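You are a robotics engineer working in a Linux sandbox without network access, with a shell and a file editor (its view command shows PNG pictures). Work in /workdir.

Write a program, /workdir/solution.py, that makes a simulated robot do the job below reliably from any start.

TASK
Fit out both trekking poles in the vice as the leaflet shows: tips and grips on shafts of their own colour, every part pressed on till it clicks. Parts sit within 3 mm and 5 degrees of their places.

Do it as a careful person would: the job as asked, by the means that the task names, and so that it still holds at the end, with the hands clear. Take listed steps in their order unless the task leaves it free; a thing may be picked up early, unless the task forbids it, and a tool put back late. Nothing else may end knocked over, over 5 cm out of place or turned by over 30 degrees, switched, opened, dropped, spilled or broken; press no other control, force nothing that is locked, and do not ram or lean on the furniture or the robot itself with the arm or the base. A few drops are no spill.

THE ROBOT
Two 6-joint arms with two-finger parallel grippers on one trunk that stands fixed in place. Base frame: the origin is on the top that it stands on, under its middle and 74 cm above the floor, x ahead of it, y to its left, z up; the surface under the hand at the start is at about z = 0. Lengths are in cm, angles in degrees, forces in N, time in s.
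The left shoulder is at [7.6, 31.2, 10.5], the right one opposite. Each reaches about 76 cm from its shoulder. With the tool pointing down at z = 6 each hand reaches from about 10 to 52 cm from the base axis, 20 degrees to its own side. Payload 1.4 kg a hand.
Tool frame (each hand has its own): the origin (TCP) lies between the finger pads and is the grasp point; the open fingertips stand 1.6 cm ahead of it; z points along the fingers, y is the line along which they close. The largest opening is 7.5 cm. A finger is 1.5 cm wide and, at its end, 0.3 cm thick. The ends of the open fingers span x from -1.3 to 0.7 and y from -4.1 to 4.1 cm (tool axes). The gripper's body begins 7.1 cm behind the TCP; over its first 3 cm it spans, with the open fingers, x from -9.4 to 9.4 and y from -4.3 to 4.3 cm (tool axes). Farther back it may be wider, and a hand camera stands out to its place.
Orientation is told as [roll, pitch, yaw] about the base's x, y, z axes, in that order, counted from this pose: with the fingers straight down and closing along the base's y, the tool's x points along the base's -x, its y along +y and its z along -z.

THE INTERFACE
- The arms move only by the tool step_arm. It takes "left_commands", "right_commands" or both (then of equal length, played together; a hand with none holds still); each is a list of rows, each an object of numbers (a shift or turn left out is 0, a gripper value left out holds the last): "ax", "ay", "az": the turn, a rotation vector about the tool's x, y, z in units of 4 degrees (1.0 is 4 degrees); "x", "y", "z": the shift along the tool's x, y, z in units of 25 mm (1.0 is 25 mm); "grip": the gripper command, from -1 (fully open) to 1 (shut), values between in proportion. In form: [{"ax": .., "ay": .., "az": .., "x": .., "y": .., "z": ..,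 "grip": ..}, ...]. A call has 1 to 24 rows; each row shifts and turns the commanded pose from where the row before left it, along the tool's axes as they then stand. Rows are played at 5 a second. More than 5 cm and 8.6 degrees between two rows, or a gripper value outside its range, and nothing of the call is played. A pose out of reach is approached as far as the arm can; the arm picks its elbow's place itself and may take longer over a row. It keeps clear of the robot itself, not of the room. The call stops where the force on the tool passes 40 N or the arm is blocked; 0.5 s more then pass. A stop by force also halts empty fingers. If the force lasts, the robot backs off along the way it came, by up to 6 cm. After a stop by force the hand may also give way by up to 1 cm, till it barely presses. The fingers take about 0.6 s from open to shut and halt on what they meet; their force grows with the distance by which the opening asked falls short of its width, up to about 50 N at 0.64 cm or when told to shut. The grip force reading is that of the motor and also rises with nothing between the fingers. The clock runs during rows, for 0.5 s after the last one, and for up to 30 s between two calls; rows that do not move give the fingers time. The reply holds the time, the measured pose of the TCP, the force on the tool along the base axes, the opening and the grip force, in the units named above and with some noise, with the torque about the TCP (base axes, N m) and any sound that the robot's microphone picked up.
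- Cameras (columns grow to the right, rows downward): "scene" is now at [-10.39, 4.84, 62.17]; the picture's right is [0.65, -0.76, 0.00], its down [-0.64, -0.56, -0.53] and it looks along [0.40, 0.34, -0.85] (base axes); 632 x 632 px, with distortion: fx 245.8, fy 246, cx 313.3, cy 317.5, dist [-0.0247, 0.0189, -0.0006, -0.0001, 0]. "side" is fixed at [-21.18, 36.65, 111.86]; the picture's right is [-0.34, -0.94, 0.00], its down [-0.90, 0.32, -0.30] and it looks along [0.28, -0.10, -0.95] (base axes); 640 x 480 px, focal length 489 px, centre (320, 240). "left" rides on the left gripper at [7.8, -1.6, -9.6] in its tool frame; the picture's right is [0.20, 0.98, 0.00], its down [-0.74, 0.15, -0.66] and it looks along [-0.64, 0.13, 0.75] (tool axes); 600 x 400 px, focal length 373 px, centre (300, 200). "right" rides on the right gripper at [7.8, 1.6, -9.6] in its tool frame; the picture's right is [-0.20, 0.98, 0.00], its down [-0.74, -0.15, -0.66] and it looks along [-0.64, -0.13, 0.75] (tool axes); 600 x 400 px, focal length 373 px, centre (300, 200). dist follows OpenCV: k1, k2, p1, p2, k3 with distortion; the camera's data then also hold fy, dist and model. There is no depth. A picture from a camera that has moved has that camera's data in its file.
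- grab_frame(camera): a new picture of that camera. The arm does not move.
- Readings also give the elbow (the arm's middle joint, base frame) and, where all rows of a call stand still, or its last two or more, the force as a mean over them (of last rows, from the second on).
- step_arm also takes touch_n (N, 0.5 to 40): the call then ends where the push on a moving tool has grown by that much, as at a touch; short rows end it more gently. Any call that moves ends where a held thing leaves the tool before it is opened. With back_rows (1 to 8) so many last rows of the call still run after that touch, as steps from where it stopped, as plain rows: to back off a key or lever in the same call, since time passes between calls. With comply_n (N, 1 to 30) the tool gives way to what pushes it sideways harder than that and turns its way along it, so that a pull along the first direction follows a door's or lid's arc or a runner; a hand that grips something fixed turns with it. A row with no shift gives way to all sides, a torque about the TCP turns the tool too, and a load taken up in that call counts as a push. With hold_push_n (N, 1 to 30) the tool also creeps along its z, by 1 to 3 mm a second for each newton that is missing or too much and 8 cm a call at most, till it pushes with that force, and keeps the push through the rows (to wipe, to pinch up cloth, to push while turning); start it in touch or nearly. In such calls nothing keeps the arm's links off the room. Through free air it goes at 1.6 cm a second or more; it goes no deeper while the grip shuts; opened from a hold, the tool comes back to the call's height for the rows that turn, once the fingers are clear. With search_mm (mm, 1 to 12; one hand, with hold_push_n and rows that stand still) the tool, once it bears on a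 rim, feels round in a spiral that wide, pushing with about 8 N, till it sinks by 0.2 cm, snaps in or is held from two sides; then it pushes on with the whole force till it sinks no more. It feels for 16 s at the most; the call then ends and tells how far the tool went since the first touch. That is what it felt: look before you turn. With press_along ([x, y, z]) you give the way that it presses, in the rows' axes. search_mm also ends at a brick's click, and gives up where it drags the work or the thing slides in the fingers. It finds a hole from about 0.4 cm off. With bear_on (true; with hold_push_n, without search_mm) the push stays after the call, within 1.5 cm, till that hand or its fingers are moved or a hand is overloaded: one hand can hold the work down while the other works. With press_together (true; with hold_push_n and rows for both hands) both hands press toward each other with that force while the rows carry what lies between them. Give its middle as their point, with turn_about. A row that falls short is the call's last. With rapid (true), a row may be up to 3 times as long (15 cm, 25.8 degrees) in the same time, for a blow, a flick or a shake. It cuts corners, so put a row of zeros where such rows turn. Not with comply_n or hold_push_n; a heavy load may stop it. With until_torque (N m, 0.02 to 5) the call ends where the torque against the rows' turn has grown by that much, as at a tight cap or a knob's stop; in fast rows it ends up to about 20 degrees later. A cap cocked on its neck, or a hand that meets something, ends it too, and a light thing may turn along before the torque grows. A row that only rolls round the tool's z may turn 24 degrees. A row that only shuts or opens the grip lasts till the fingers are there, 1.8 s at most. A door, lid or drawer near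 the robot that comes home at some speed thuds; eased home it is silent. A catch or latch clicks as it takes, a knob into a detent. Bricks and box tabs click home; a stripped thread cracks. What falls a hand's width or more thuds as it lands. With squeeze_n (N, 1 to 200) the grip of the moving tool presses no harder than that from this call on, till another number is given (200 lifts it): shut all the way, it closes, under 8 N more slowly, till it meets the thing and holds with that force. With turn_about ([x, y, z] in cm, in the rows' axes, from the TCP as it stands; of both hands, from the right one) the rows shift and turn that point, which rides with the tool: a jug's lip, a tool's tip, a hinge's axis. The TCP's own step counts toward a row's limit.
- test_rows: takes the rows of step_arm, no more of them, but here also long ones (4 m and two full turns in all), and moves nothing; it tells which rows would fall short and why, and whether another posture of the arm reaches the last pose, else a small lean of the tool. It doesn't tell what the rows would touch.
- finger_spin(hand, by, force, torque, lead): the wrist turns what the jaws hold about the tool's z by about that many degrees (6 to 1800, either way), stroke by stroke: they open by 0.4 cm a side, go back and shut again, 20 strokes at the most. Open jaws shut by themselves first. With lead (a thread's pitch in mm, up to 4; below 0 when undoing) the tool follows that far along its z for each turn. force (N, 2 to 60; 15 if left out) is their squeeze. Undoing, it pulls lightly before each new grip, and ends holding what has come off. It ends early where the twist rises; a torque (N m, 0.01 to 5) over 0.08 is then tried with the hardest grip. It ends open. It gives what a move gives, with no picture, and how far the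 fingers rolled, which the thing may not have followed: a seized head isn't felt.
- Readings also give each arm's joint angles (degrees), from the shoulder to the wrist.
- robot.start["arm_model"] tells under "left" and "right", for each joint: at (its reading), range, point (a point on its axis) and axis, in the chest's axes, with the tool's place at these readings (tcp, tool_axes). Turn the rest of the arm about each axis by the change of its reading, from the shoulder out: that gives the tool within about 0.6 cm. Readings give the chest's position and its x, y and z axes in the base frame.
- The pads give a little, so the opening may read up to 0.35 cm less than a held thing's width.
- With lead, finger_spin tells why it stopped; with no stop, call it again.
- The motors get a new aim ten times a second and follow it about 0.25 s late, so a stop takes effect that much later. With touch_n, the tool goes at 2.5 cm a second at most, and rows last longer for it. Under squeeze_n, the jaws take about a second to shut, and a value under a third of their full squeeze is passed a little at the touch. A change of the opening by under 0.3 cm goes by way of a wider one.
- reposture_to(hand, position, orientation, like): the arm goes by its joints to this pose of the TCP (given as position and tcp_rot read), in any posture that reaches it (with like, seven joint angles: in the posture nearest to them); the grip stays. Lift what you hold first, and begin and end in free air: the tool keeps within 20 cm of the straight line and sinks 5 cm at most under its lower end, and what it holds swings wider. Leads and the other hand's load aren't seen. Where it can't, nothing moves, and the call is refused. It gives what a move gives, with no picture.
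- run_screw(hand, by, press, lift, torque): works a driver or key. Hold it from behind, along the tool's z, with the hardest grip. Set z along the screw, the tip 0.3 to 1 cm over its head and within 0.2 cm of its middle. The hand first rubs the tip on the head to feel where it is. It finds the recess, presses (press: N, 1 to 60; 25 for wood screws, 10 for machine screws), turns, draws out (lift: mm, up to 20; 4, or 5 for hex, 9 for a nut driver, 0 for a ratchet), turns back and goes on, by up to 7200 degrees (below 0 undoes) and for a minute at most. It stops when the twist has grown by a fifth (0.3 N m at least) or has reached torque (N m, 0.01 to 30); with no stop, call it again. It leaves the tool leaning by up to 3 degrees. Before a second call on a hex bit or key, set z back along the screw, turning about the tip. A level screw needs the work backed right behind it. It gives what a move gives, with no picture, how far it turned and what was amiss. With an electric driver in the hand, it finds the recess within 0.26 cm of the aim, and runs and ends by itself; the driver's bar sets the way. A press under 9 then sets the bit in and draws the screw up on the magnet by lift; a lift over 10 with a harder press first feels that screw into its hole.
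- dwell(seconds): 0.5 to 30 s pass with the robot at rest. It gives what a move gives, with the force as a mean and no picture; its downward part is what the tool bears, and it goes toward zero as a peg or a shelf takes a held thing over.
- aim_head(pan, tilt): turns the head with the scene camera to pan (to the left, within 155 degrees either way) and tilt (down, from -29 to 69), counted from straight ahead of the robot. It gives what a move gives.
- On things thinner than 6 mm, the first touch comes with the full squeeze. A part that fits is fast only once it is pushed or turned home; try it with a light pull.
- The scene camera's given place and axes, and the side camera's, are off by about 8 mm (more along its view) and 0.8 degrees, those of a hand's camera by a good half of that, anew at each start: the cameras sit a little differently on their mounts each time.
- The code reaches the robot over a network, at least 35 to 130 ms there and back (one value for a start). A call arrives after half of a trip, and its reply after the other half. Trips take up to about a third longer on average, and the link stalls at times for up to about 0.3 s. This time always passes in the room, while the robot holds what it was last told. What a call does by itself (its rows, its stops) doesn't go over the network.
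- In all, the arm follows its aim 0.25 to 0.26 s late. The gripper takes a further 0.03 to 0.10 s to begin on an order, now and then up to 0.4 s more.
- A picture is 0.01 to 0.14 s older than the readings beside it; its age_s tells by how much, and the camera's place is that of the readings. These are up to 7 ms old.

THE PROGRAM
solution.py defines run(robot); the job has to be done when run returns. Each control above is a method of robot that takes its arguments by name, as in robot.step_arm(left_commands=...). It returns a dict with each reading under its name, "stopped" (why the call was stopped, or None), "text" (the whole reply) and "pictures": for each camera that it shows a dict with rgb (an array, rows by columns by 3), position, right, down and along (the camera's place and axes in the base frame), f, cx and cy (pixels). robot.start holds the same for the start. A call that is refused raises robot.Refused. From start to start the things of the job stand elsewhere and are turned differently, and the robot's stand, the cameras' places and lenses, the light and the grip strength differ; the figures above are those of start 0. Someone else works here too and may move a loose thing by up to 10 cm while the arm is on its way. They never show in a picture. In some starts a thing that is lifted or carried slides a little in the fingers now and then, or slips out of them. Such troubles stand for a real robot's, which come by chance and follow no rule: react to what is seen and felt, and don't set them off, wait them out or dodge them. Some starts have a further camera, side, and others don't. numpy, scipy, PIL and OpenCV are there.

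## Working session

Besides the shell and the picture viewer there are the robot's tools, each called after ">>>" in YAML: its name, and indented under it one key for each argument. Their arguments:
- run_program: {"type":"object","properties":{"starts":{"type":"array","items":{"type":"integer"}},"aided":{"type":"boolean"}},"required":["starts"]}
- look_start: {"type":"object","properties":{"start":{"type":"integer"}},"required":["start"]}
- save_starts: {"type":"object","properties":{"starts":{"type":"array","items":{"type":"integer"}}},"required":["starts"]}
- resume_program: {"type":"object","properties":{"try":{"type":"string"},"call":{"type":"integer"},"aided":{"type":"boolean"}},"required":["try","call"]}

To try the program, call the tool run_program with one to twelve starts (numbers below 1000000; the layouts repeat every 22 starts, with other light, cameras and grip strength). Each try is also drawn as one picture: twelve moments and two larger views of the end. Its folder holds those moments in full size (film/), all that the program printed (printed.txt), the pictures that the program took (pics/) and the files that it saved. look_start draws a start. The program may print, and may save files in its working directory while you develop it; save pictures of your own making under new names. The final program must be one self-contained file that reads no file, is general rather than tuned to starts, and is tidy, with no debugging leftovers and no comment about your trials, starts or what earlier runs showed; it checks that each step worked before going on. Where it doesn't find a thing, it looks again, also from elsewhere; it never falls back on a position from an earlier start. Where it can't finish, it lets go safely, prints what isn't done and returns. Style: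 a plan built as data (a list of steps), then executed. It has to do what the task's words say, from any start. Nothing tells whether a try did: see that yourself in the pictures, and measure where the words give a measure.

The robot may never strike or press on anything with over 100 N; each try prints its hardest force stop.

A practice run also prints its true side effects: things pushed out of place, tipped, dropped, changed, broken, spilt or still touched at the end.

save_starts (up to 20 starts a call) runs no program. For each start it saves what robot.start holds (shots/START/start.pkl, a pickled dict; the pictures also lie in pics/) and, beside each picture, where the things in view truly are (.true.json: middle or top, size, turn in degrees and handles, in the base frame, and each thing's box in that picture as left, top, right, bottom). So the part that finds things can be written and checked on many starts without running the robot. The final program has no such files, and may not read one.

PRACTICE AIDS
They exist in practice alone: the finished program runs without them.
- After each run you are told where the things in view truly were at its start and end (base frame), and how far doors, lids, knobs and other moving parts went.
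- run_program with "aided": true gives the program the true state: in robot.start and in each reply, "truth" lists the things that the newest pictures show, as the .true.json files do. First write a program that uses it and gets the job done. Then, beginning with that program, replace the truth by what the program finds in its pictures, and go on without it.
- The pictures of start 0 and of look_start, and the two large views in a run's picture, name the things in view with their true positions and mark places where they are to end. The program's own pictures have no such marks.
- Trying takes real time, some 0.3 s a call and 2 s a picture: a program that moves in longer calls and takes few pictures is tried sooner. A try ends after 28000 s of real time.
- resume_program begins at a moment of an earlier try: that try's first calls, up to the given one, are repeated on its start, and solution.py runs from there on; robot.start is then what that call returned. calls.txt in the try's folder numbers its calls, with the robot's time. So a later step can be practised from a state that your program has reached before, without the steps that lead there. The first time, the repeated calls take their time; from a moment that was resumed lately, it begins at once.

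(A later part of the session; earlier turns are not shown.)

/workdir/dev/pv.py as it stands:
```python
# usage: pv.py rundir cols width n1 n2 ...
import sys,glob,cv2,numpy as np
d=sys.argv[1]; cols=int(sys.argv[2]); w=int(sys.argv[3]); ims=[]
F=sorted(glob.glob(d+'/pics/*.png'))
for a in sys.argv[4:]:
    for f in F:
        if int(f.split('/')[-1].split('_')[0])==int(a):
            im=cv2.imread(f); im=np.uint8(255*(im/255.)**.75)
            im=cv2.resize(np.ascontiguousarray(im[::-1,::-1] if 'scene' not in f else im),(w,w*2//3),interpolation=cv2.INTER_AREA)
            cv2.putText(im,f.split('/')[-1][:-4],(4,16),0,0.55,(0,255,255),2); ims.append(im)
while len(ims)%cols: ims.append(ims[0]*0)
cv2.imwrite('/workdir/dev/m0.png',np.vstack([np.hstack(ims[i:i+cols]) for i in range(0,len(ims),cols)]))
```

```bash
cd /workdir && cat src/p7_job.py
```

```text
# ---------------------------------------------------------------- choosing how to move a part

@dataclass
class Kind:
    """How a kind of part is held and where it goes."""
    stub: str       # the stub whose pile it joins
    entry: float    # the height of what it goes over
    seat: float     # the height of its foot once it is home
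    holds: tuple    # how far above its foot the pads take it; the first is the one for pressing it on
    opening: float  # how far the fingers open around it
    above: float    # from how far above the hand comes down on it
    rests: tuple    # the tilts at which it can lie, also propped up
    halfway: float  # the tilt at which it is let go when it cannot be stood up in one move


KINDS = {'tip': Kind('thin', 7.5, 5.8, (2.4, 0.6, 3.6, 5.2, 6.2), 3.6, 3.0, (0, 18, 78, 97), 97),
         'basket': Kind('thin', 13.0, 6.95, (1.2,), 6.4, 2.0, (0, 25, 155, 180), 80),
         'foot': Kind('thin', 13.0, 10.55, (2.3, 1.1, 2.9), 4.3, 2.8, (0, 82, 180), 82),
         'grip': Kind('thick', 7.5, 4.5, (5.8, 3.5, 8), 5.8, 3.0, (0, 15, 78, 91), 91),
         'cap': Kind('thick', 16.4, 15.5, (1.15,), 5.3, 2.4, (0, 25, 90, 150, 180), 90)}
PARTS = [f'{colour} {kind}' for kind in KINDS for colour in COLOURS]
TWISTS = np.arange(-112, 113, 7)


def holding(hold, lean):
    """The tool's pose in the frame of a part that it holds."""
    return pointing((0, 0, hold), 0, lean) @ shift(0.25, 0, -0.9)


def threading(stub, spec, way, height):
    """The pose of a part at a height over its stub.

    The way is (yaw, swing, slant): well above its seat, a loose ring may be swung and slanted to spare the wrist.
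    """
    yaw, swing, slant = way
    share = np.interp(height - spec.seat, (3, 6), (0, 1))
    return standing(*stub[:2], yaw + share * swing) @ shift(z=height + 0.8) @ turn('y', -share * slant) @ shift(z=-0.8)


def peek(options):
    """The cost of the first of some options, and all of them again; None if there are none."""
    first = next(options, None)
    return first and (first[0], itertools.chain([first], options))


class Planner:
    """The ways in which an arm can take a part from where it is now, and put it elsewhere."""

    def __init__(self, arm, part):
        belief, (colour, kind) = arm.belief, part.split()
        self.arm, self.spec, self.shape = arm, KINDS[kind], belief.things[part].shape
        self.source, self.stub = belief.pose(part), belief.pose(f'{colour} {self.spec.stub} stub')[:3, 3]
        self.tall = [solid for name, solid in belief.solids().items() if name.endswith('grip') and name != part]
        self.cloud, points = arm.obstacles([part]), moved(self.source, self.shape.cloud)
        self.middle, self.floor, self.upright = points.mean(0), points[:, 2].min(), abs(self.source[2, 2]) > 0.98
        beside = lambda point, radius: np.linalg.norm((self.cloud - point)[:, :2], axis=1) < radius
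        pile = beside(self.stub, 2.7) & (self.cloud[:, 2] > VICE_TOP + 0.1)
        self.around_stub = self.cloud[~pile]
        ground = beside(self.middle, self.shape.bound + 4) & (self.cloud[:, 2] < self.floor + 0.4)
        self.around_source = self.cloud[~ground]
        spots = moved(belief.pose('vice'), grid(np.arange(-10, 30, 3), np.arange(-57, 58, 3), (0,)))
        spots = spots[np.abs(arm.reach(spots) - 31) < 17]
        low = np.r_[self.cloud[self.cloud[:, 2] < 8], arm.body.own['base']]
        free = cKDTree(low[:, :2]).query(spots[:, :2])[0]
        costs = np.linalg.norm(spots - self.stub, axis=1) / 5 + np.maximum(0, 11 - free)
        self.spots = [(costs[i], spots[i]) for i in np.argsort(costs) if free[i] > 5][:24]

    def grasps(self, holds):
        """Yields (lean on the part, the tool's pose in the part's frame, the spins at which it can be taken so).

        A spin is (yaw, roll): the hand may roll a little about a part that lies, to keep off what stands beside it.
        """
        axis = self.source[:3, 2]
        yaws = self.arm.facing(self.middle) + TWISTS if self.upright else bearing(axis) + np.array([0, 180])
        rolls = [0] if self.upright else np.array([0, -17, 17]) / max(0.3, np.hypot(*axis[:2]))
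        tips = np.concatenate([self.arm.body.tips + (0, way * self.spec.opening / 2, 0) for way in (1, -1)])
        for hold, lean, roll in itertools.product(holds, range(-175, 181, 5), rolls):
            spins = [(yaw, roll) for yaw in yaws if -36 < wrapped(lean - tilt_of(self.source, yaw)) < 51]
            if spins:
                frame = respun(self.source, *spins[0])
                tool = frame @ holding(hold, lean)
                spare = lowest(tool, tips) - self.floor - 0.15
                yield lean, inverse(frame) @ shift(z=max(0, -spare)) @ tool, spins

    def takes(self, hand, spins):
        """Options to take the part, by spin and opening.

        It costs to twist or roll the wrist, to have a grip stand in the view, and to open the fingers less, as for a
        part that lies in a gap.
        """
        points, candidates = moved(self.source, self.shape.cloud[::5]), []
        for yaw, roll in spins:
            tool = respun(self.source, yaw, roll) @ hand
            eye = (tool @ self.arm.mount)[:3, 3]
            hidden = np.mean(cast(self.tall, eye, unit(points - eye))[0] < np.linalg.norm(points - eye, axis=1) - 0.5)
            cost = abs(wrapped(yaw - self.arm.facing(self.middle))) / 30 + 10 * bool(roll) + 6 * hidden
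            candidates.append((cost, [shift(z=self.spec.above) @ tool, tool], (yaw, roll)))
        width = self.shape.width(hand[2, 3])
        fits = [(0, self.spec.opening, 2)] + [(8, width + 1, 2), (40, width + 0.7, 0.7)] * (not self.upright)
        options = [self.arm.options([(cost + more, poses, (spin, opening)) for cost, poses, spin in candidates],
                                    self.around_source, opening, room) for more, opening, room in fits]
        return heapq.merge(*options, key=lambda option: option[0])

    def mounts(self, hand):
        """Options to press the part on, by way. The hand must lean so that its camera sees the stub from above."""
        lean, spec, candidates = -tilt_of(hand @ DOWN, 0), self.spec, []
        cost = abs(lean) / 3 + max(0, lean - 25) / 2 + (self.arm.reach(self.stub) / 22) ** 2
        slants = (0, 9) if spec.entry > spec.seat + 6 else (0,)
        for twist, slant in itertools.product(TWISTS if -14 < lean < 44 else (), slants):
            way = self.arm.facing(self.stub) + twist, -np.clip(twist, -4 * slant, 4 * slant), slant
            poses = [threading(self.stub, spec, way, z) @ hand for z in (spec.entry + 1.5, spec.seat - 0.5)]
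            candidates.append((cost + abs(twist) / 20 + slant / 2, poses, way))
        return self.arm.options(candidates, self.around_stub, spec.opening)

    def stands(self, hand, tilt):
        """Options to let the part go at a tilt, on a free spot from which it is easy to take again, by its pose."""
        arm, lean, candidates = self.arm, -tilt_of(hand @ DOWN, 0), []
        tilt = math.copysign(tilt, lean)
        tool = self.shape.resting(np.zeros(3), 0, tilt) @ hand
        fall = max(0, 0.7 - lowest(tool, arm.body.corners), 0.1 - lowest(tool, arm.body.tips))
        if fall > (2.5 if tilt else 0.4):
            return iter(())
        for (cost, spot), twist in itertools.product(self.spots, (0, -30, 30, -60, 60, -90, 90)):
            yaw = arm.facing(spot) + twist
            pose = self.shape.resting(spot + fall * UP, yaw, tilt)
            heading = bearing(-pose[:3, 2]) if tilt % 180 else arm.facing(spot)
            poses = [shift(z=2.5) @ pose @ hand, pose @ hand, pointing(spot + 2.5 * UP, heading, 42 if tilt else 15)]
            candidates.append((cost + abs(twist) / 30 + 8 * fall, poses, pose))
        return arm.options(candidates, self.cloud, self.spec.opening)

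    def puts(self, hand, aim):
        """Options to bring the part onto its stub (aim 0) or leave it upright, halfway or upside down (1 to 3)."""
        return self.stands(hand, (0, self.spec.halfway, 180)[aim - 1]) if aim else self.mounts(hand)

    def moves(self, aim):
        """Yields (cost, the tool's pose in the part's frame, options to take it, options to put it)."""
        for lean, hand, spins in self.grasps(self.spec.holds if aim else self.spec.holds[:1]):
            if aim or -14 < lean < 44:
                takes = peek(self.takes(hand, spins))
                puts = takes and peek(self.puts(hand, aim))
                if puts:
                    yield takes[0] + puts[0], hand, takes[1], puts[1]

    def shoves(self):
        """Options to push the part into the open with shut fingers, by the tool's pose behind it and the stroke."""
        arm, floors, candidates = self.arm, self.arm.belief.floors(), []
        points, others = moved(self.source, self.shape.cloud), cKDTree(self.around_source)
        for heading in range(0, 360, 20):
            way = turn('z', heading)[:3, 0]
            gaps = [others.query(points + way * distance)[0].min() for distance in (0, 2, 4, 6)]
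            behind = self.middle + way * (((points - self.middle) @ way).min() - 1.3)
            track = moved(standing(*behind[:2], heading), grid(range(-1, 8), (-1, 0, 1), (20,)))
            ground = max(self.floor, *(20 - cast(floors, point, -UP[None])[0][0] for point in track))
            if min(gaps) > min(gaps[0] - 0.3, 1) and ground + 0.8 < points[:, 2].max():
                cost = 3 * max(0, 6 - gaps[-1]) + abs(arm.reach(self.middle + 6 * way) - 28) / 2 + 5 * ground
                for twist, lean in itertools.product(range(-90, 91, 30), (0, 20, 40)):
                    tool = pointing(behind, arm.facing(behind) + twist, lean)
                    tool = shift(*behind - moved(tool, arm.body.tips.mean(0))) @ tool
                    tool = shift(z=ground + 0.5 - lowest(tool, arm.body.tips)) @ tool
                    poses = [shift(z=4) @ tool, tool, shift(*7 * way) @ tool]
                    candidates.append((cost + abs(twist) / 60, poses, (tool, 7 * way)))
        return arm.options(candidates, self.around_source, 0.1)


# ---------------------------------------------------------------- the job

class Fitter:
    def __init__(self, robot):
        self.robot, self.belief = robot, Belief()
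        self.arms, self.arm = [Arm(robot, side, self.belief) for side in SIDES], None
        self.last_seen, self.finds, self.troubles, self.attempts, self.misses = {}, [], 0, 0, 0

    def whim(self):
        """A random cost that grows with the troubles over a part, so that what keeps failing is done in another way."""
        return 1.5 * np.clip(self.troubles - 1, 0, 8) * self.belief.random.normal()

    # ------------------------------------------------------------ looking

    def survey(self, scene, frames=('vice', 'leaflet', *COLOURS)):
        """Find frames roughly in a picture of the scene camera; returns whether all of them show well."""
        found = []
        for frame in frames:
            y = self.belief.pose('vice')[1, 3]
            area = {'vice': (5, 40, -45, 45), 'leaflet': (28, 56, y - 25, y + 25),
                    'red': (-5, 45, y + 18, y + 55), 'blue': (-5, 45, y - 55, y - 18)}[frame]
            found.append(self.spot(frame, scene, scene.given, area))
        return all(found)

    def spot(self, frame, picture, camera, area):
        """Start a frame afresh where it shows best in an area; returns whether it shows well."""
        kinds = [kind for kind in KINDS if frame in COLOURS and self.belief.things[f'{frame} {kind}'].frame == frame]
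        yaws = np.arange(-30, 31, 1.5) if frame == 'vice' else np.arange(-60, 61, 4)
        screens = [solid for arm in self.arms for solid in arm.solids(arm.q) if frame == 'leaflet']
        *place, score = find(picture, camera, stencil(frame, kinds), area, yaws, screens)
        if score > 0.45 or frame not in self.belief.rests:
            self.belief.attach(frame, 'base', standing(*place), spread(1.5, 1.5, 0, 0, 0, 2 if frame == 'vice' else 5))
        return score > 0.45

    def overview(self):
        """A picture of the scene camera with the arms out of its way."""
        self.park()
        return Picture(self.robot.grab_frame(camera='scene'), 'scene')

    def viewpoints(self, arm, target, height, aside=False):
        """Options for a hand camera to see a point well, with the fingers at least so high."""
        cloud, out, candidates = arm.obstacles(), (target - arm.linkage.base)[:2], []
        around = cloud[np.linalg.norm((cloud - target)[:, :2], axis=1) > 3]
        screens = cKDTree(around[around[:, 2] > target[2] + 1.5])
        for up, lean, back, twist in grid((0, 2, 4, 7, 10), (-35, -20, -8, 0, 10, 20, 30), (0, 3, 6, 9, 13, 18),
                                          (-35, 0, 20, 50)):
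            spot = np.r_[target[:2] - unit(out) * min(back, np.linalg.norm(out) - 11), height + up]
            tool = pointing(spot, bearing(out) + twist * arm.linkage.sign, lean)
            seen = moved(inverse(tool @ arm.mount), target)
            passes = screens.query(np.linspace(target, (tool @ arm.mount)[:3, 3], 12)[2:])[0].min()
            cost = np.linalg.norm(seen) + np.interp(np.linalg.norm(seen[:2] / seen[2]), (0, 0.35, 2), (0, 14, 240))
            cost += 6 * max(0, 2.5 - passes) + max(0, -8 - lean) / 4 + 8 * ((abs(twist) > 30) != aside)
            candidates.append((cost + self.whim() / 3, [tool], None))
        return arm.options(candidates, cloud, wanted=4)

    def viewer(self, target, height):
        """The arm that looks at a point most easily."""
        cost = lambda arm: next(self.viewpoints(arm, target, height), (999,))[0] + 15 * (arm is not self.arm)
        return min(self.arms, key=cost)

    def view(self, target, height, aside=False):
        """A picture of a point by the working hand's camera, from the best place that it can get to."""
        self.arm.back_out()
        found = self.arm.first_allowed(self.viewpoints(self.arm, target, height, aside), 20)
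        if found:
            self.arm.travel(found[1][0])
        return self.arm.photo()

    def lose(self, part):
        self.last_seen[part] = self.belief.pose(part)[:3, 3] * (1, 1, 0)
        self.belief.things[part].frame = 'lost'

    def check(self, picture, frame):
        """Fit a frame and return how well its things show; it is a trouble if a board lacks one of its parts."""
        shares = self.belief.fit(picture, frame)
        if np.median([*shares.values()] or [0]) < 0.45:
            return {}
        for part in PARTS:
            if frame in COLOURS and shares.get(part, 1) < 0.2 and self.belief.in_view(picture, part):
                self.lose(part)
                raise Trouble(f'the {part} has been moved')
        return shares

    def see_bench(self, picture):
        """Fit the vice and the boards; returns whether any of them shows."""
        return any([self.belief.fit(picture, frame) for frame in ('vice', *COLOURS)])

    def see_source(self, picture, part):
        """See a part that is about to be taken. Where something hides it, what stands around it has to do."""
< truncated lines 256-353 >
...      self.see_leaflet(picture)
                evidence = Evidence(belief, picture, shape)
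                search.note(evidence, True)
                guesses = [('base', pose, spread(0.3, 0.3, 0.2, 5, 5, 5)) for cell, spot in evidence.patches()
                           if np.linalg.norm(spot - target) < 6 and count_near(spot, self.finds) < 3
                           for pose in evidence.poses(cell, spot, tilts)]
                if belief.settle(picture, part, guesses, 0.65) and self.confirm(part):
                    self.finds.append(moved(belief.pose(part), shape.middle))
                    return True
        self.finds = []
        return False

    def locate(self, part):
        """See that a part is where it is thought to be, or else find it; first find what else has been moved."""
        belief, thing = self.belief, self.belief.things[part]
        for other in [name for name in self.last_seen if name != part and belief.things[name].frame == 'lost']:
            stray = belief.things[other]
            stray.frame, stray.at = ('base', belief.pose(other)) if self.seek(other, 4) else ('missing', shift())
        if thing.frame in COLOURS:
            move = self.choose(part)
            self.use(move[0] if move else self.viewer(belief.pose(part)[:3, 3], 17))
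            return self.measure(thing.frame, thing.at[:3, 3] / 2, 17)
        if thing.frame in ('part', 'base'):
            self.last_seen[part] = belief.pose(part)[:3, 3] * (1, 1, 0)
            if self.confirm(part):
                return
        for colour in COLOURS:
            if np.linalg.norm(belief.pose(colour)[:3, 3] - self.last_seen[part]) < 11:
                self.use(self.viewer(belief.pose(colour)[:3, 3], 17))
                self.measure(colour, UP, 17)
        if not (self.seek_on_stub(part) or self.seek(part, 50)):
            self.misses += 1
            raise Trouble('it is nowhere to be seen')

    def see_held(self, picture, part):
        """Measure how the part sits in the fingers, even if it has slid; returns whether it shows."""
        held = inverse(self.arm.tool()) @ self.belief.pose(part)
        guesses = [(self.arm.side, held @ shift(z=-slid), spread(0.15 * doubt, 0.05, 0.15 * doubt, 1, 2 * doubt, 0))
                   for doubt, slid in ((1, 0), (3, 0), (8, 0), (6, 2.5), (6, 5))]
        return self.belief.settle(picture, part, guesses[:1], 0.72) or self.belief.settle(picture, part, guesses)

    def see_at_vice(self, picture, part):
        """Measure the held part and the vice in one picture; returns whether both show."""
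        return self.see_held(picture, part) and bool(self.belief.fit(picture, 'vice'))

    # ------------------------------------------------------------ handling

    def choose(self, part):
        """The best move of a part, if any: the arm, the tool's pose in the part's frame, the spin and the opening."""
        planners = [Planner(arm, part) for arm in self.arms]
        for aim in range(4):
            moves = [(cost + 4 * (planner.arm is not self.arm) + self.whim(), planner.arm, *rest)
                     for planner in planners for cost, *rest in planner.moves(aim)]
            for _, arm, hand, takes, puts in sorted(moves, key=lambda move: move[0]):
                if arm is not self.arm:
                    self.park()
                take = arm.first_allowed(takes, 5)
                if take and arm.first_allowed(puts, 5):
                    return arm, hand, *take[2]
        return None

    def shove(self, part):
        """Push a loose part out of a tight spot."""
        options = [(cost + self.whim(), arm, path, choice) for arm in self.arms
                   for cost, path, choice in itertools.islice(Planner(arm, part).shoves(), 12)]
        for _, arm, path, (tool, stroke) in sorted(options, key=lambda option: option[0]):
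            if arm is not self.arm:
                self.park()
            if arm.allowed(*path) and arm.route(arm.q, path[0]):
                self.use(arm)
                arm.open_to(0)
                arm.travel(path[0])
                self.belief.fit(arm.photo(), 'part')
                if arm.feel(tool, 8):
                    arm.slide(shift(z=0.5) @ arm.tool())
                arm.feel(shift(*stroke) @ arm.tool(), 10)
                return self.lose(part)

    def arrive(self, tool, look):
        """Travel to a true pose and look; if that fails, allow for the tool having strayed further than usual."""
        self.arm.travel(self.arm.joints_for(tool))
        picture = self.arm.photo()
        if look(picture):
            return True
        self.belief.loosen(self.arm.side, 4 * Belief.STRAY)
        return look(picture)

    def steer(self, goal, look, within):
        """Go gently to a pose that the pictures keep correcting."""
        for _ in range(4):
            self.arm.slide(goal(), touch_n=15)
            look(self.arm.photo())
            distance, angle = apart(self.arm.tool(), goal())
            if distance < within and angle < 10 * within:
                return

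    def take(self, part):
        """Get a part into the fingers and lift it clear."""
        belief, thing, spec = self.belief, self.belief.things[part], KINDS[part.split()[1]]
        self.locate(part)
        move = self.choose(part)
        if not move:
            if thing.frame == 'part' and not self.on_stub(part):
                self.shove(part)
            raise Trouble('no hand could get at it')
        arm, hand, spin, opening = move
        self.use(arm)
        arm.open_to(opening)
        carrier = thing.frame
        grasp = lambda up: shift(z=up) @ respun(belief.pose(part), *spin) @ hand
        look = lambda picture: self.see_source(picture, part)
        if not self.arrive(grasp(spec.above), look):
            self.lose(part)
            raise Trouble('it is not where it should be')
        self.steer(lambda: grasp(1), look, 0.2)
        self.steer(lambda: grasp(0), look, 0.15)
        held = inverse(arm.tool()) @ respun(belief.pose(part), *spin)
        arm.open_to(0)
        if not 0.6 < arm.opening < thing.shape.width(hand[2, 3]) + 1:
            arm.open_to(opening)
            self.lose(part)
            raise Trouble('the fingers did not close on it')
        held[1, 3], self.finds, self.attempts, self.misses = 0, [], 0, 0
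        belief.attach('part', arm.side, held, spread(0.15, 0.05, 0.15, 1, 2, 0))
        thing.frame, thing.at, arm.load, arm.trail = 'part', shift(), Block('robot', thing.shape.cloud), []
        if not self.on_stub(part):
            arm.slide(shift(z=3) @ arm.tool(), 0.5)
        picture = arm.photo()
        self.see_held(picture, part)
        if carrier in COLOURS:
            belief.loosen(carrier, spread(0.2, 0.2, 0, 0, 0, 1))
            belief.fit(picture, carrier)

    def stub(self, part):
        colour, kind = part.split()
        return self.belief.pose(f'{colour} {KINDS[kind].stub} stub')[:3, 3]

    def on_stub(self, part):
        """Whether a part is threaded onto its stub, and not just hanging askew from its top."""
        axis, foot = self.belief.pose(part)[:3, 2:].T
        depth = KINDS[part.split()[1]].entry - foot[2]
        return np.linalg.norm((foot - self.stub(part))[:2]) < 0.8 and depth > (-0.2 if axis[2] > 0.975 else 1)

    def hand(self):
        return inverse(self.belief.pose('part')) @ self.arm.tool()

    def put(self, part):
        """Press the held part on or, if that does not work as it is held, let it go on the table for a better hold."""
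        if self.on_stub(part):
            return self.press(part, (bearing(self.belief.pose(part)[:3, 0]), 0, 0))
        planner = Planner(self.arm, part)
        for aim in range(1 if self.attempts >= 3 else 0, 4):
            found = self.arm.first_allowed(planner.puts(self.hand(), aim))
            if found:
                self.troubles += aim > 1
                return self.set_down(part, found[2]) if aim else self.mount(part, found[2])
        self.arm.rest()
        raise Trouble('there was no way to put it anywhere')

    def let_go(self, part):
        """Open the fingers, draw them off a little, and note where the part stays."""
        self.belief.attach('part', 'base', self.belief.pose(part), spread(0.1, 0.1, 0.3, 1, 1, 1))
        self.arm.load = None
        self.arm.open_to(KINDS[part.split()[1]].opening)
        self.arm.slide(shift(z=1.5) @ self.arm.tool())

    def set_down(self, part, pose):
        """Lower the held part onto the table, from higher up if it is not known how it hangs."""
        arm, above = self.arm, lambda height: shift(z=height) @ pose @ self.hand()
        height = 2.5 if self.see_held(arm.photo(), part) else 7
        arm.travel(arm.joints_for(above(height)))
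        self.see_held(arm.photo(), part)
        if not arm.feel(above(0.6), 12):
            arm.feel(above(-0.1), 6)
        self.let_go(part)

    def over_stub(self, part, way, height):
        """The pose of the tool that holds the part at a height over its stub."""
        return threading(self.stub(part), KINDS[part.split()[1]], way, height) @ self.hand()

    def mount(self, part, way):
        """Carry the held part over its stub, line the two up by sight, and press it on."""
        spec, look = KINDS[part.split()[1]], lambda picture: self.see_at_vice(picture, part)
        self.attempts += 1
        if not self.arrive(self.over_stub(part, way, spec.entry + 1.5), look):
            raise Trouble('it does not show over its stub')
        self.steer(lambda: self.over_stub(part, way, spec.entry + 0.4), look, 0.1)
        if spec.entry > spec.seat + 4:
            self.steer(lambda: self.over_stub(part, way, spec.seat + 3), look, 0.1)
        self.press(part, way)

    def press(self, part, way):
        """Push the held part down its stub till it clicks, then let go and see that it sits."""
        arm, belief, (colour, kind) = self.arm, self.belief, part.split()
        spec, push = KINDS[kind], 0.2
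        for _ in range(20):
            height, force = belief.pose(part)[2, 3], arm.read('force')[2]
            if belief.clicked or force > 26 or push > 2:
                break
            if height > spec.seat + 0.7 and force < 6:
                arm.feel(self.over_stub(part, way, spec.seat + 0.3), 12)
            elif arm.play(arm.rows(arm.line(shift(z=-push) @ arm.tool(), 0.1))):
                break
            elif belief.pose(part)[2, 3] > height - 0.05:
                push *= 1.5
        if not (belief.clicked or self.holds_fast(part, way)):
            raise Trouble('it did not click')
        if kind == 'foot':
            self.straighten(part)
        self.let_go(part)
        belief.things[part].frame, belief.things[part].at = 'vice', shift(0, STUBS[colour, spec.stub], spec.seat)
        belief.fit(arm.photo(), 'vice')

    def straighten(self, part):
        """Bring the held top of a pile back over the middle of its stub, on which the pile has some play."""
        arm, belief = self.arm, self.belief
        for _ in range(4):
            if not self.see_at_vice(arm.photo(), part):
                return
            off = (self.stub(part) - moved(belief.pose(part), belief.things[part].shape.middle)) * (1, 1, 0)
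            if not 0.08 < np.linalg.norm(off) < 0.5 or arm.feel(shift(*0.8 * off) @ arm.tool(), 8):
                return

    def holds_fast(self, part, way):
        """Draw the held part off its stub; returns whether it resists that, down on its seat."""
        spec = KINDS[part.split()[1]]
        self.arm.slide(shift(z=0.3) @ self.arm.tool(), 0.2)
        for _ in range(2):
            if not self.arm.feel(self.over_stub(part, way, spec.entry + 1), 18):
                return False
        return self.belief.pose(part)[2, 3] < spec.seat + 0.5

    def recover(self, part):
        """After a trouble, get the hand clear, and trust what is known a little less."""
        arm = self.arm
        if arm is None:
            return
        if self.belief.things[part].frame == 'part' and self.belief.rests['part'][0] in SIDES and not arm.load:
            self.lose(part)
        for frame in ('vice', *COLOURS):
            self.belief.loosen(frame, spread(0.3, 0.3, 0, 0, 0, 0.7))
        if not (arm.load and self.on_stub(part)):
            arm.glide(arm.raised(arm.q, arm.tool()[2, 3] + 3), 0.6)
            arm.back_out()

    # ------------------------------------------------------------ the steps of the plan

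    def begin(self):
        sure = self.survey(Picture(self.robot.start, 'scene'))
        for arm in self.arms:
            arm.glide(arm.raised(arm.q, 18))
            arm.glide(arm.raised(arm.q, 22, (19, 19)))
        self.park()
        if not sure:
            self.survey(self.overview())

    def fit_out(self, part):
        """Get a part home, going on from wherever it is after each trouble."""
        self.troubles, self.belief.clicked, trouble = 0, False, None
        for _ in range(25):
            try:
                if trouble:
                    trouble = None
                    self.recover(part)
                if not (self.arm and self.arm.load):
                    self.take(part)
                self.put(part)
            except (Trouble, self.robot.Refused) as error:
                self.troubles, trouble = self.troubles + 1, error
                print(f'{part}: {error}')
            if self.belief.things[part].frame == 'vice':
                return
            if self.misses == 3:
                break
        raise Trouble(trouble or 'it cannot be brought onto its stub')

    def park(self):
        for arm in sorted(self.arms, key=lambda arm: arm is not self.arm):
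            arm.rest()

    def lay_down(self, part):
        if self.arm.load:
            self.recover(part)
            (self.let_go if self.on_stub(part) else self.put)(part)

    def give_up(self):
        """Lay down what is held and take the hands clear, as far as that can be done."""
        self.attempts = 3
        work = [part for part in PARTS if self.belief.things[part].frame == 'part']
        for step in [functools.partial(self.lay_down, part) for part in 4 * work] + [self.park]:
            try:
                step()
            except (Trouble, self.robot.Refused) as error:
                print(f'While giving up: {error}')


PLAN = ([('survey the bench', Fitter.begin)]
        + [(f'fit the {part}', Fitter.fit_out, part) for part in PARTS]
        + [('take the hands clear', Fitter.park)])


def run(robot):
    fitter = Fitter(robot)
    for index, (name, step, *arguments) in enumerate(PLAN):
        try:
            step(fitter, *arguments)
        except (Trouble, robot.Refused) as error:
            print(f'Could not {name}: {error}.')
            fitter.give_up()
            print('Not done:', ', '.join(left[0] for left in PLAN[index:]))
            return
    print('Both poles are fitted out.')
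```

```bash
cd /workdir && sed -n 254,356p src/p7_job.py
```

```text
    def see_source(self, picture, part):
        """See a part that is about to be taken. Where something hides it, what stands around it has to do."""
        frame = self.belief.things[part].frame
        if frame == 'part' and len(self.belief.edges(picture, frame)['uv']) < 40:
            return self.see_bench(picture)
        return bool(self.check(picture, frame))

    def see_leaflet(self, picture):
        """Fit the leaflet if it shows. It stands loose, so its place is never taken for certain."""
        if self.belief.fit(picture, 'leaflet', 0.5):
            self.belief.loosen('leaflet', spread(0.3, 0.3, 0, 0, 0, 1))

    def measure(self, frame, target, height):
        """Look at a point of the vice or a board and fit that frame; where it is not as thought, find it again."""
        belief = self.belief
        for attempt in range(3):
            picture = self.view(moved(belief.pose(frame), target), height, attempt == 1)
            if self.check(picture, frame):
                return self.see_leaflet(picture)
            x, y, _ = belief.pose(frame)[:3, 3]
            area = x - 13, x + 13, y - 13, y + 13
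            if self.spot(frame, picture, belief.pose(picture.camera), area) and self.check(picture, frame):
                return
            self.survey(self.overview(), [frame])
        raise Trouble(f'the {frame} frame is not to be found')

    def use(self, arm):
        """Make an arm the working one; the first time, tune its joints on the vice and its camera on its fingers."""
        if self.arm not in (None, arm):
            self.arm.rest()
        self.arm = arm
        if arm.tuned:
            return
        spots = grid((0,), np.arange(-13, 7) * arm.linkage.sign, (4,))
        for height, reach in ((17, 21), (13, 14)):
            reaches = arm.reach(moved(self.belief.pose('vice'), spots))
            self.measure('vice', spots[np.abs(reaches - reach).argmin()], height)
            for width in (3, 7.5):
                arm.open_to(width)
                arm.tuned |= bool(self.belief.fit(arm.photo(), arm.side))
        if not arm.tuned:
            raise Trouble('the camera does not see the fingers')

    def confirm(self, part, others=()):
        """Look at a loose part afresh; it is lost unless it lies as thought, upside down or as other guesses say."""
        pose, shape = self.belief.pose(part), self.belief.things[part].shape
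        flipped = pose @ shift(z=shape.top) @ turn('y', 180)
        guesses = [('base', T, spread(0.35, 0.35, 0.15, 3, 3, 3)) for T in (pose, flipped)]
        middle, height = moved(pose, shape.middle), min(moved(pose, shape.cloud)[:, 2].max() + 5, 15)
        self.use(self.viewer(middle, height))
        for aside in (True, False):
            picture = self.view(middle, height, aside)
            if self.belief.settle(picture, part, [*guesses, *others], 0.7):
                self.see_bench(picture)
                return True
        self.belief.things[part].frame = 'lost'
        return False

    def seek_on_stub(self, part):
        """See whether a part that was lost near its stub has dropped onto it, or hangs askew from its top."""
        belief, spec, stub = self.belief, KINDS[part.split()[1]], self.stub(part)
        if np.linalg.norm((stub - self.last_seen[part])[:2]) > 3:
            return False
        if np.linalg.norm((stub - self.arm.tool()[:3, 3])[:2]) > 5:
            target, height = np.r_[stub[:2], spec.seat + 2], spec.entry + belief.things[part].shape.top + 2
            self.use(self.viewer(target, height))
            picture = self.view(target, height)
        else:
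            picture = self.arm.photo()
        belief.fit(picture, 'vice')
        x, y, _ = self.stub(part)
        threaded = [shift(x, y, z) for z in np.arange(spec.seat, spec.entry + 0.5)]
        askew = [standing(x, y, yaw) @ shift(z=spec.entry - 0.4) @ turn('y', tilt)
                 for tilt, yaw in grid((20, 40), range(0, 360, 30))]
        guesses = ([('base', pose, spread(0.15, 0.15, 0.5, 3, 3, 0)) for pose in threaded]
                   + [('base', pose, spread(0.15, 0.15, 0.2, 7, 7, 7)) for pose in askew])
        return belief.settle(picture, part, guesses, 0.65) and self.confirm(part, guesses)

    def seek(self, part, views):
        """Search for a lost part in up to so many views, and see how it lies; returns whether it is found.

        The views are wide, but close at a hint and at an arm's base, where a high camera cannot look down. A spot at
        which the part has often been found to no avail is passed over.
        """
        belief, shape, tilts = self.belief, self.belief.things[part].shape, KINDS[part.split()[1]].rests
        search = Search(belief, self.last_seen[part])
        for view in range(views):
            with contextlib.suppress(Trouble):
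                if view == 4:
                    search.note(Evidence(belief, self.overview(), shape), False)
                target, hinted = search.next_spot()
                if target is None:
                    break
                close = hinted or min(arm.reach(target) for arm in self.arms) < 17
                height = target[2] + max(shape.top, 4) + 5 if close else 17
                self.use(self.viewer(target + UP, height))
                self.arm.open_to(7.5)
                picture = self.view(target + UP, height, hinted == 2)
                self.see_bench(picture)
                self.see_leaflet(picture)
                evidence = Evidence(belief, picture, shape)
                search.note(evidence, True)
                guesses = [('base', pose, spread(0.3, 0.3, 0.2, 5, 5, 5)) for cell, spot in evidence.patches()
```

```bash
cd /workdir && cat src/p6_arm.py
```

```text
# ---------------------------------------------------------------- moving the arm

class Arm:
    """One arm, steered in true poses."""

    def __init__(self, robot, side, belief):
        self.robot, self.side, self.belief, self.reply = robot, side, belief, robot.start
        self.linkage = Linkage(side)
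        self.body = Body(self.linkage.sign)
        self.q, self.opening = self.linkage.joints(self.reading()), self.read('gripper_width')
        self.mount = inverse(self.reading()) @ Picture(robot.start, side).given
        self.resting, self.trail, self.load, self.tuned = self.q, [], None, False
        belief.add_arm(self)

    def read(self, name):
        return self.reply[f'{self.side}_{name}']

    def reading(self):
        roll, pitch, yaw = self.read('tcp_rot')
        return shift(*self.read('position')) @ turn('z', yaw) @ turn('y', pitch) @ turn('x', roll) @ DOWN

    def tool(self):
        return self.belief.pose(self.side)

    def joints_for(self, tool):
        return self.belief.joints_for(self.side, tool)

    def solids(self, q):
        return self.body.solids(self.belief.links(self.side, q), self.opening)

    def facing(self, point):
        return bearing(point - self.linkage.base)

    def reach(self, point):
        return np.linalg.norm((point - self.linkage.base)[..., :2], axis=-1)

    def note(self, reply, reading):
        q = self.linkage.joints(reading)
        self.belief.forget_stray(self.side, np.abs(q - self.q).max())
        self.q, self.opening = q, self.read('gripper_width')
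        heard = str(reply.get('heard'))
        self.belief.clicked = 'snap' in heard or self.belief.clicked and 'pop' not in heard

    def photo(self):
        reply = self.robot.grab_frame(camera=self.side)
        picture = Picture(reply, self.side)
        self.note(reply, picture.given @ inverse(self.mount))
        return picture

    def play(self, rows, **options):
        self.reply = self.robot.step_arm(**{self.side + '_commands': rows}, **options)
        self.note(self.reply, self.reading())
        if self.load and (self.opening < 0.3 or 'left the tool' in str(self.reply['stopped'])):
            self.load = None
            raise Trouble('it has slipped out of the fingers')
        return self.reply['stopped']

    def rows(self, path):
        """The rows that lead through a list of joint angles."""
        poses = [self.linkage.links(q)[-1] for q in path]
        steps = [between(shift(), inverse(a) @ b) / spread(2.5, 2.5, 2.5, 4, 4, 4) for a, b in zip(poses, poses[1:])]
        return [dict(zip(('x', 'y', 'z', 'ax', 'ay', 'az'), map(float, step))) for step in steps]

    def sweep(self, q0, q1, pace):
        """Joint angles evenly from q0 to q1, at most pace cm or twice as many degrees apart."""
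        poses = [self.linkage.links(q)[-1] for q in np.linspace(q0, q1, 7)]
        distance, angle = np.max([apart(a, b) for a, b in zip(poses, poses[1:])], 0) * 6
        return np.linspace(q0, q1, math.ceil(max(distance, angle / 2, 1e-3) / pace) + 1)

    def glide(self, goal, pace=2.4, **options):
        """Move the joints to the goal, starting and ending gently."""
        start = self.q
        count = len(self.sweep(start, goal, pace))
        stops = np.linspace(start, goal, math.ceil(count / 23) + 1)
        for a, b in zip(stops, stops[1:]):
            shares = (1 - np.cos(np.linspace(0, math.pi, math.ceil(count / (len(stops) - 1)) + 2))) / 2
            stopped = self.play(self.rows([a + (b - a) * s for s in shares]), **options)
            if stopped:
                raise Trouble(f'the arm was stopped: {stopped}')

    def line(self, tool, pace):
        """Joint angles along a straight line to a true pose."""
        start = self.tool()
        distance, angle = apart(start, tool)
        shares = np.linspace(0, 1, min(24, math.ceil(max(distance, angle / 2, 1e-3) / pace)) + 1)
        path = [self.joints_for(nudge(start, between(start, tool) * s)) for s in shares[1:]]
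        if any(q is None for q in path):
            raise Trouble('a pose is out of reach')
        return [self.q] + path

    def slide(self, tool, pace=0.8, **options):
        stopped = self.play(self.rows(self.line(tool, pace)), **options)
        if stopped:
            raise Trouble(f'the arm was stopped: {stopped}')

    def feel(self, tool, force):
        """Go straight to a true pose unless the hand meets that force; returns whether it did."""
        return bool(self.play(self.rows(self.line(tool, 0.2)), touch_n=force))

    def open_to(self, width):
        self.play([{'grip': float(np.clip(1 - width / 3.75, -1, 1))}])

    def obstacles(self, but=()):
        """Points on everything that the arm must keep off. While it works, the other arm rests."""
        belief, other = self.belief, self.belief.arms[SIDES[self.side == 'left']]
        solids = [solid for name, solid in belief.solids().items()
                  if name not in but and not (self.load and belief.things[name].frame == 'part')]
        solids += other.solids(other.resting)
        pegs = [moved(belief.pose(colour) @ peg_place(colour, kind), [(0, 0, 1.6)])
                for colour in COLOURS for kind in ('tip', 'grip', 'cap')]
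        walls = moved(belief.pose('vice'), WALLS)
        points = np.concatenate([*(moved(T, shape.cloud) for shape, T in solids), *pegs, walls])
        return points[self.reach(points) < 75]

    def room(self, q, cloud, opening=None):
        """The least gaps from the hand with its load to the table or a cloud of points, from the hand to its
        own arm, from the arm to the cloud, and from the load to the table."""
        body, links, gaps = self.body, self.belief.links(self.side, q), []
        load = [(self.load, self.belief.place('part', self.belief.x))] if self.load else []
        hand = body.finger_solids(shift(), opening or self.opening) + [(block, shift()) for block in body.hand] + load
        for points in (cloud, np.concatenate([moved(links[name], own) for name, own in body.own.items()])):
            near = moved(inverse(links['tool']), points)
            near = near[(np.abs(near + (0, 0, 4)) < (16, 10, 20)).all(1)]
            gaps.append(min(block.gap(moved(inverse(T), near)).min(initial=5) for block, T in hand))
        gaps[0] = min(gaps[0], lowest(links['tool'], body.corners), lowest(links['tool'], body.tips) + 2)
        gaps.append(min(block.gap(moved(inverse(links[name]), cloud)).min() for name, block in body.links.items()))
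        gaps.append(min((lowest(links['tool'] @ T, block.corners) for block, T in load), default=5))
        return np.array(gaps)

    def options(self, candidates, cloud, opening=None, wanted=2.0):
        """Of candidates (cost, true tool poses, choice), those that the arm can follow: (cost, joint angles, choice).

        They come cheapest first; it adds to the cost to be near a joint's end or nearer than wanted to anything.
        """
        queue = [(cost, n, False, poses, choice) for n, (cost, poses, choice) in enumerate(candidates)]
        heapq.heapify(queue)
        while queue:
            cost, n, checked, path, choice = heapq.heappop(queue)
            if checked:
                yield cost, path, choice
                continue
            path = [self.joints_for(T) for T in path]
            leeway = min(map(self.linkage.leeway, path))
            if leeway > 2:
                shares = np.min([self.room(q, cloud, opening)[:3] for q in path], 0) / (wanted, 2.2, 2.2)
                cost += np.maximum(0, 1 - shares) ** 2 @ (40, 15, 30)
                cost += max(0, 6 - leeway) + max(0, 35 - min(q[2] for q in path)) / 4
                if shares.min() > 0.12:
                    heapq.heappush(queue, (cost, n, True, path, choice))

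    def first_allowed(self, options, tries=8):
        """The first of the options that the robot itself does not refuse and to which there is a way, or None."""
        for option in itertools.islice(options, tries):
            if self.allowed(*option[1][:2]) and self.route(self.q, option[1][0]):
                return option
        return None

    def raised(self, q, height, reach=(0, 99)):
        """Joint angles with the tool at least so high and drawn within reach, leaning no more than it must."""
        tool = self.linkage.links(q)[-1]
        out = tool[:2, 3] - self.linkage.base[:2]
        spot = np.r_[self.linkage.base[:2] + unit(out) * np.clip(np.linalg.norm(out), *reach), max(height, tool[2, 3])]
        if np.linalg.norm(spot - tool[:3, 3]) < 0.5:
            return q
        yaw, tilt = bearing(tool[:3, 1]) - 90, math.degrees(math.atan2(-tool[2, 0], -tool[2, 2]))
        twist = wrapped(yaw - bearing(out))
        leans = 0, 3, 6, 10, -5, 15, 20, -10, 25, 30, -20, 40, 50, -30, 60, -45, 75, 90
        for share, lean in itertools.product((1, 0.5, 0), leans):
            lifted = self.linkage.joints(pointing(spot, bearing(out) + share * twist, tilt + lean))
            if self.linkage.leeway(lifted) > 3:
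                return lifted
        return q

    def route(self, start, goal):
        """The stops of the lowest way from start to goal that keeps off everything; None if there is none."""
        cloud, tools = self.obstacles(), [self.linkage.links(q)[-1] for q in (start, goal)]
        rooms = [np.maximum(self.room(q, cloud) - 0.2, 0.1) for q in (start, goal)]
        room_at = functools.cache(lambda *q: self.room(np.array(q), cloud))

        def roomy(q, widening, share):
            """Whether there is a share of the room wanted; near its ends the way may be as tight as these are."""
            tool = self.linkage.links(q)[-1]
            wanted = [(2.5, 2.0, 1.2, 1.5)] + [room + widening * apart(end, tool)[0] for end, room in zip(tools, rooms)]
            return (room_at(*q) >= share * np.min(wanted, 0)).all()

        def clear(stops, demands):
            return all(roomy(q, *demands) for a, b in zip(stops, stops[1:]) for q in self.sweep(a, b, 1.5)[1:-1])

        ways = [[start, goal]]
        for height, reach in itertools.product(range(10, 32, 3), ((13, 99), (15, 18))):
            ups = [[q, self.raised(q, min(height, tool[2, 3] + 7)), self.raised(q, height, reach)]
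                   for q, tool in zip((start, goal), tools)]
            ways.append(ups[0] + ups[1][::-1])
        lessening = (0.3, 1), (0.15, 1), (0.08, 1), (0.08, 0.8), (0.08, 0.6), (0.08, 0.4)
        for demands, stops in itertools.product(lessening, ways):
            if clear(stops, demands):
                for i in range(len(stops) - 2, 0, -1):
                    if clear([stops[i - 1], stops[i + 1]], demands):
                        del stops[i]
                return stops
        return None

    def travel(self, goal):
        stops = goal is not None and self.route(self.q, goal)
        if not stops:
            raise Trouble('there is no clear way')
        self.trail.append(self.q)
        for stop in stops[1:]:
            self.glide(stop)
            self.trail.append(stop)

    def back_out(self):
        """Go back the way the hand came, until there is a clear way to its rest."""
        while self.trail and not self.route(self.q, self.resting):
            self.glide(self.trail.pop())

    def rest(self):
        """Take the hand high up and off to its own side, if there is room so far out that the elbow stays away too."""
        cloud = self.obstacles()
        poses = [standing(*self.linkage.base[:2], yaw * self.linkage.sign) @ pointing((reach, 0, 22), 0, 15)
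                 for reach, yaw in ((29, 42), (19, 55), (19, 40), (19, 25), (19, 10), (19, 0))]
        self.resting = max(map(self.linkage.joints, poses), key=lambda q: min(4, *self.room(q, cloud)[::2]))
        if np.abs(self.q - self.resting).max() > 3:
            self.back_out()
            self.travel(self.resting)

    def allowed(self, *path):
        """Whether the robot would follow these joint angles, coming from high above, with a little to spare."""
        last = self.linkage.links(path[-1])[-1]
        nearer = self.linkage.joints(shift(*unit((self.linkage.base - last[:3, 3]) * (1, 1, 0)) * 0.5) @ last)
        stops = [self.q, self.raised(self.q, 22, (15, 99)), self.raised(path[0], 22, (15, 99)), path[0]]
        way = [q for a, b, n in zip(stops, stops[1:], (4, 9, 4)) for q in np.linspace(a, b, n, endpoint=False)]
        reply = self.robot.test_rows(**{self.side + '_commands': self.rows([*way, *path, nearer])})
        return 'short' not in reply['text']
```

```bash
cd /workdir && python3 dev/pv.py runs/035_start226 6 260 505 513 519 521 523 527 534 538 542 546 551 553 661 667 677 683 709 715 720 724 737 761 766 774 843 849 853 858 885 923 && ls runs/035_start226/film; ls runs/035_start226/pics | head -8; cat runs/035_start226/pics/661_left.json
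```

```text
00_0s.png
01_57s.png
02_114s.png
03_183s.png
04_286s.png
05_459s.png
06_714s.png
07_884s.png
08_1093s.png
09_1290s.png
10_1587s.png
11_1944s.png
000_left.json
000_left.png
000_right.json
000_right.png
000_scene.json
000_scene.png
000_side.json
000_side.png
{"position": [5.06, 26.25, 25.36], "right": [0.9512, -0.308, -0.0223], "down": [-0.187, -0.6323, 0.7518], "along": [-0.2456, -0.711, -0.6589], "f": 373.3, "cx": 300.0, "cy": 200.0, "age_s": 0.031}
```

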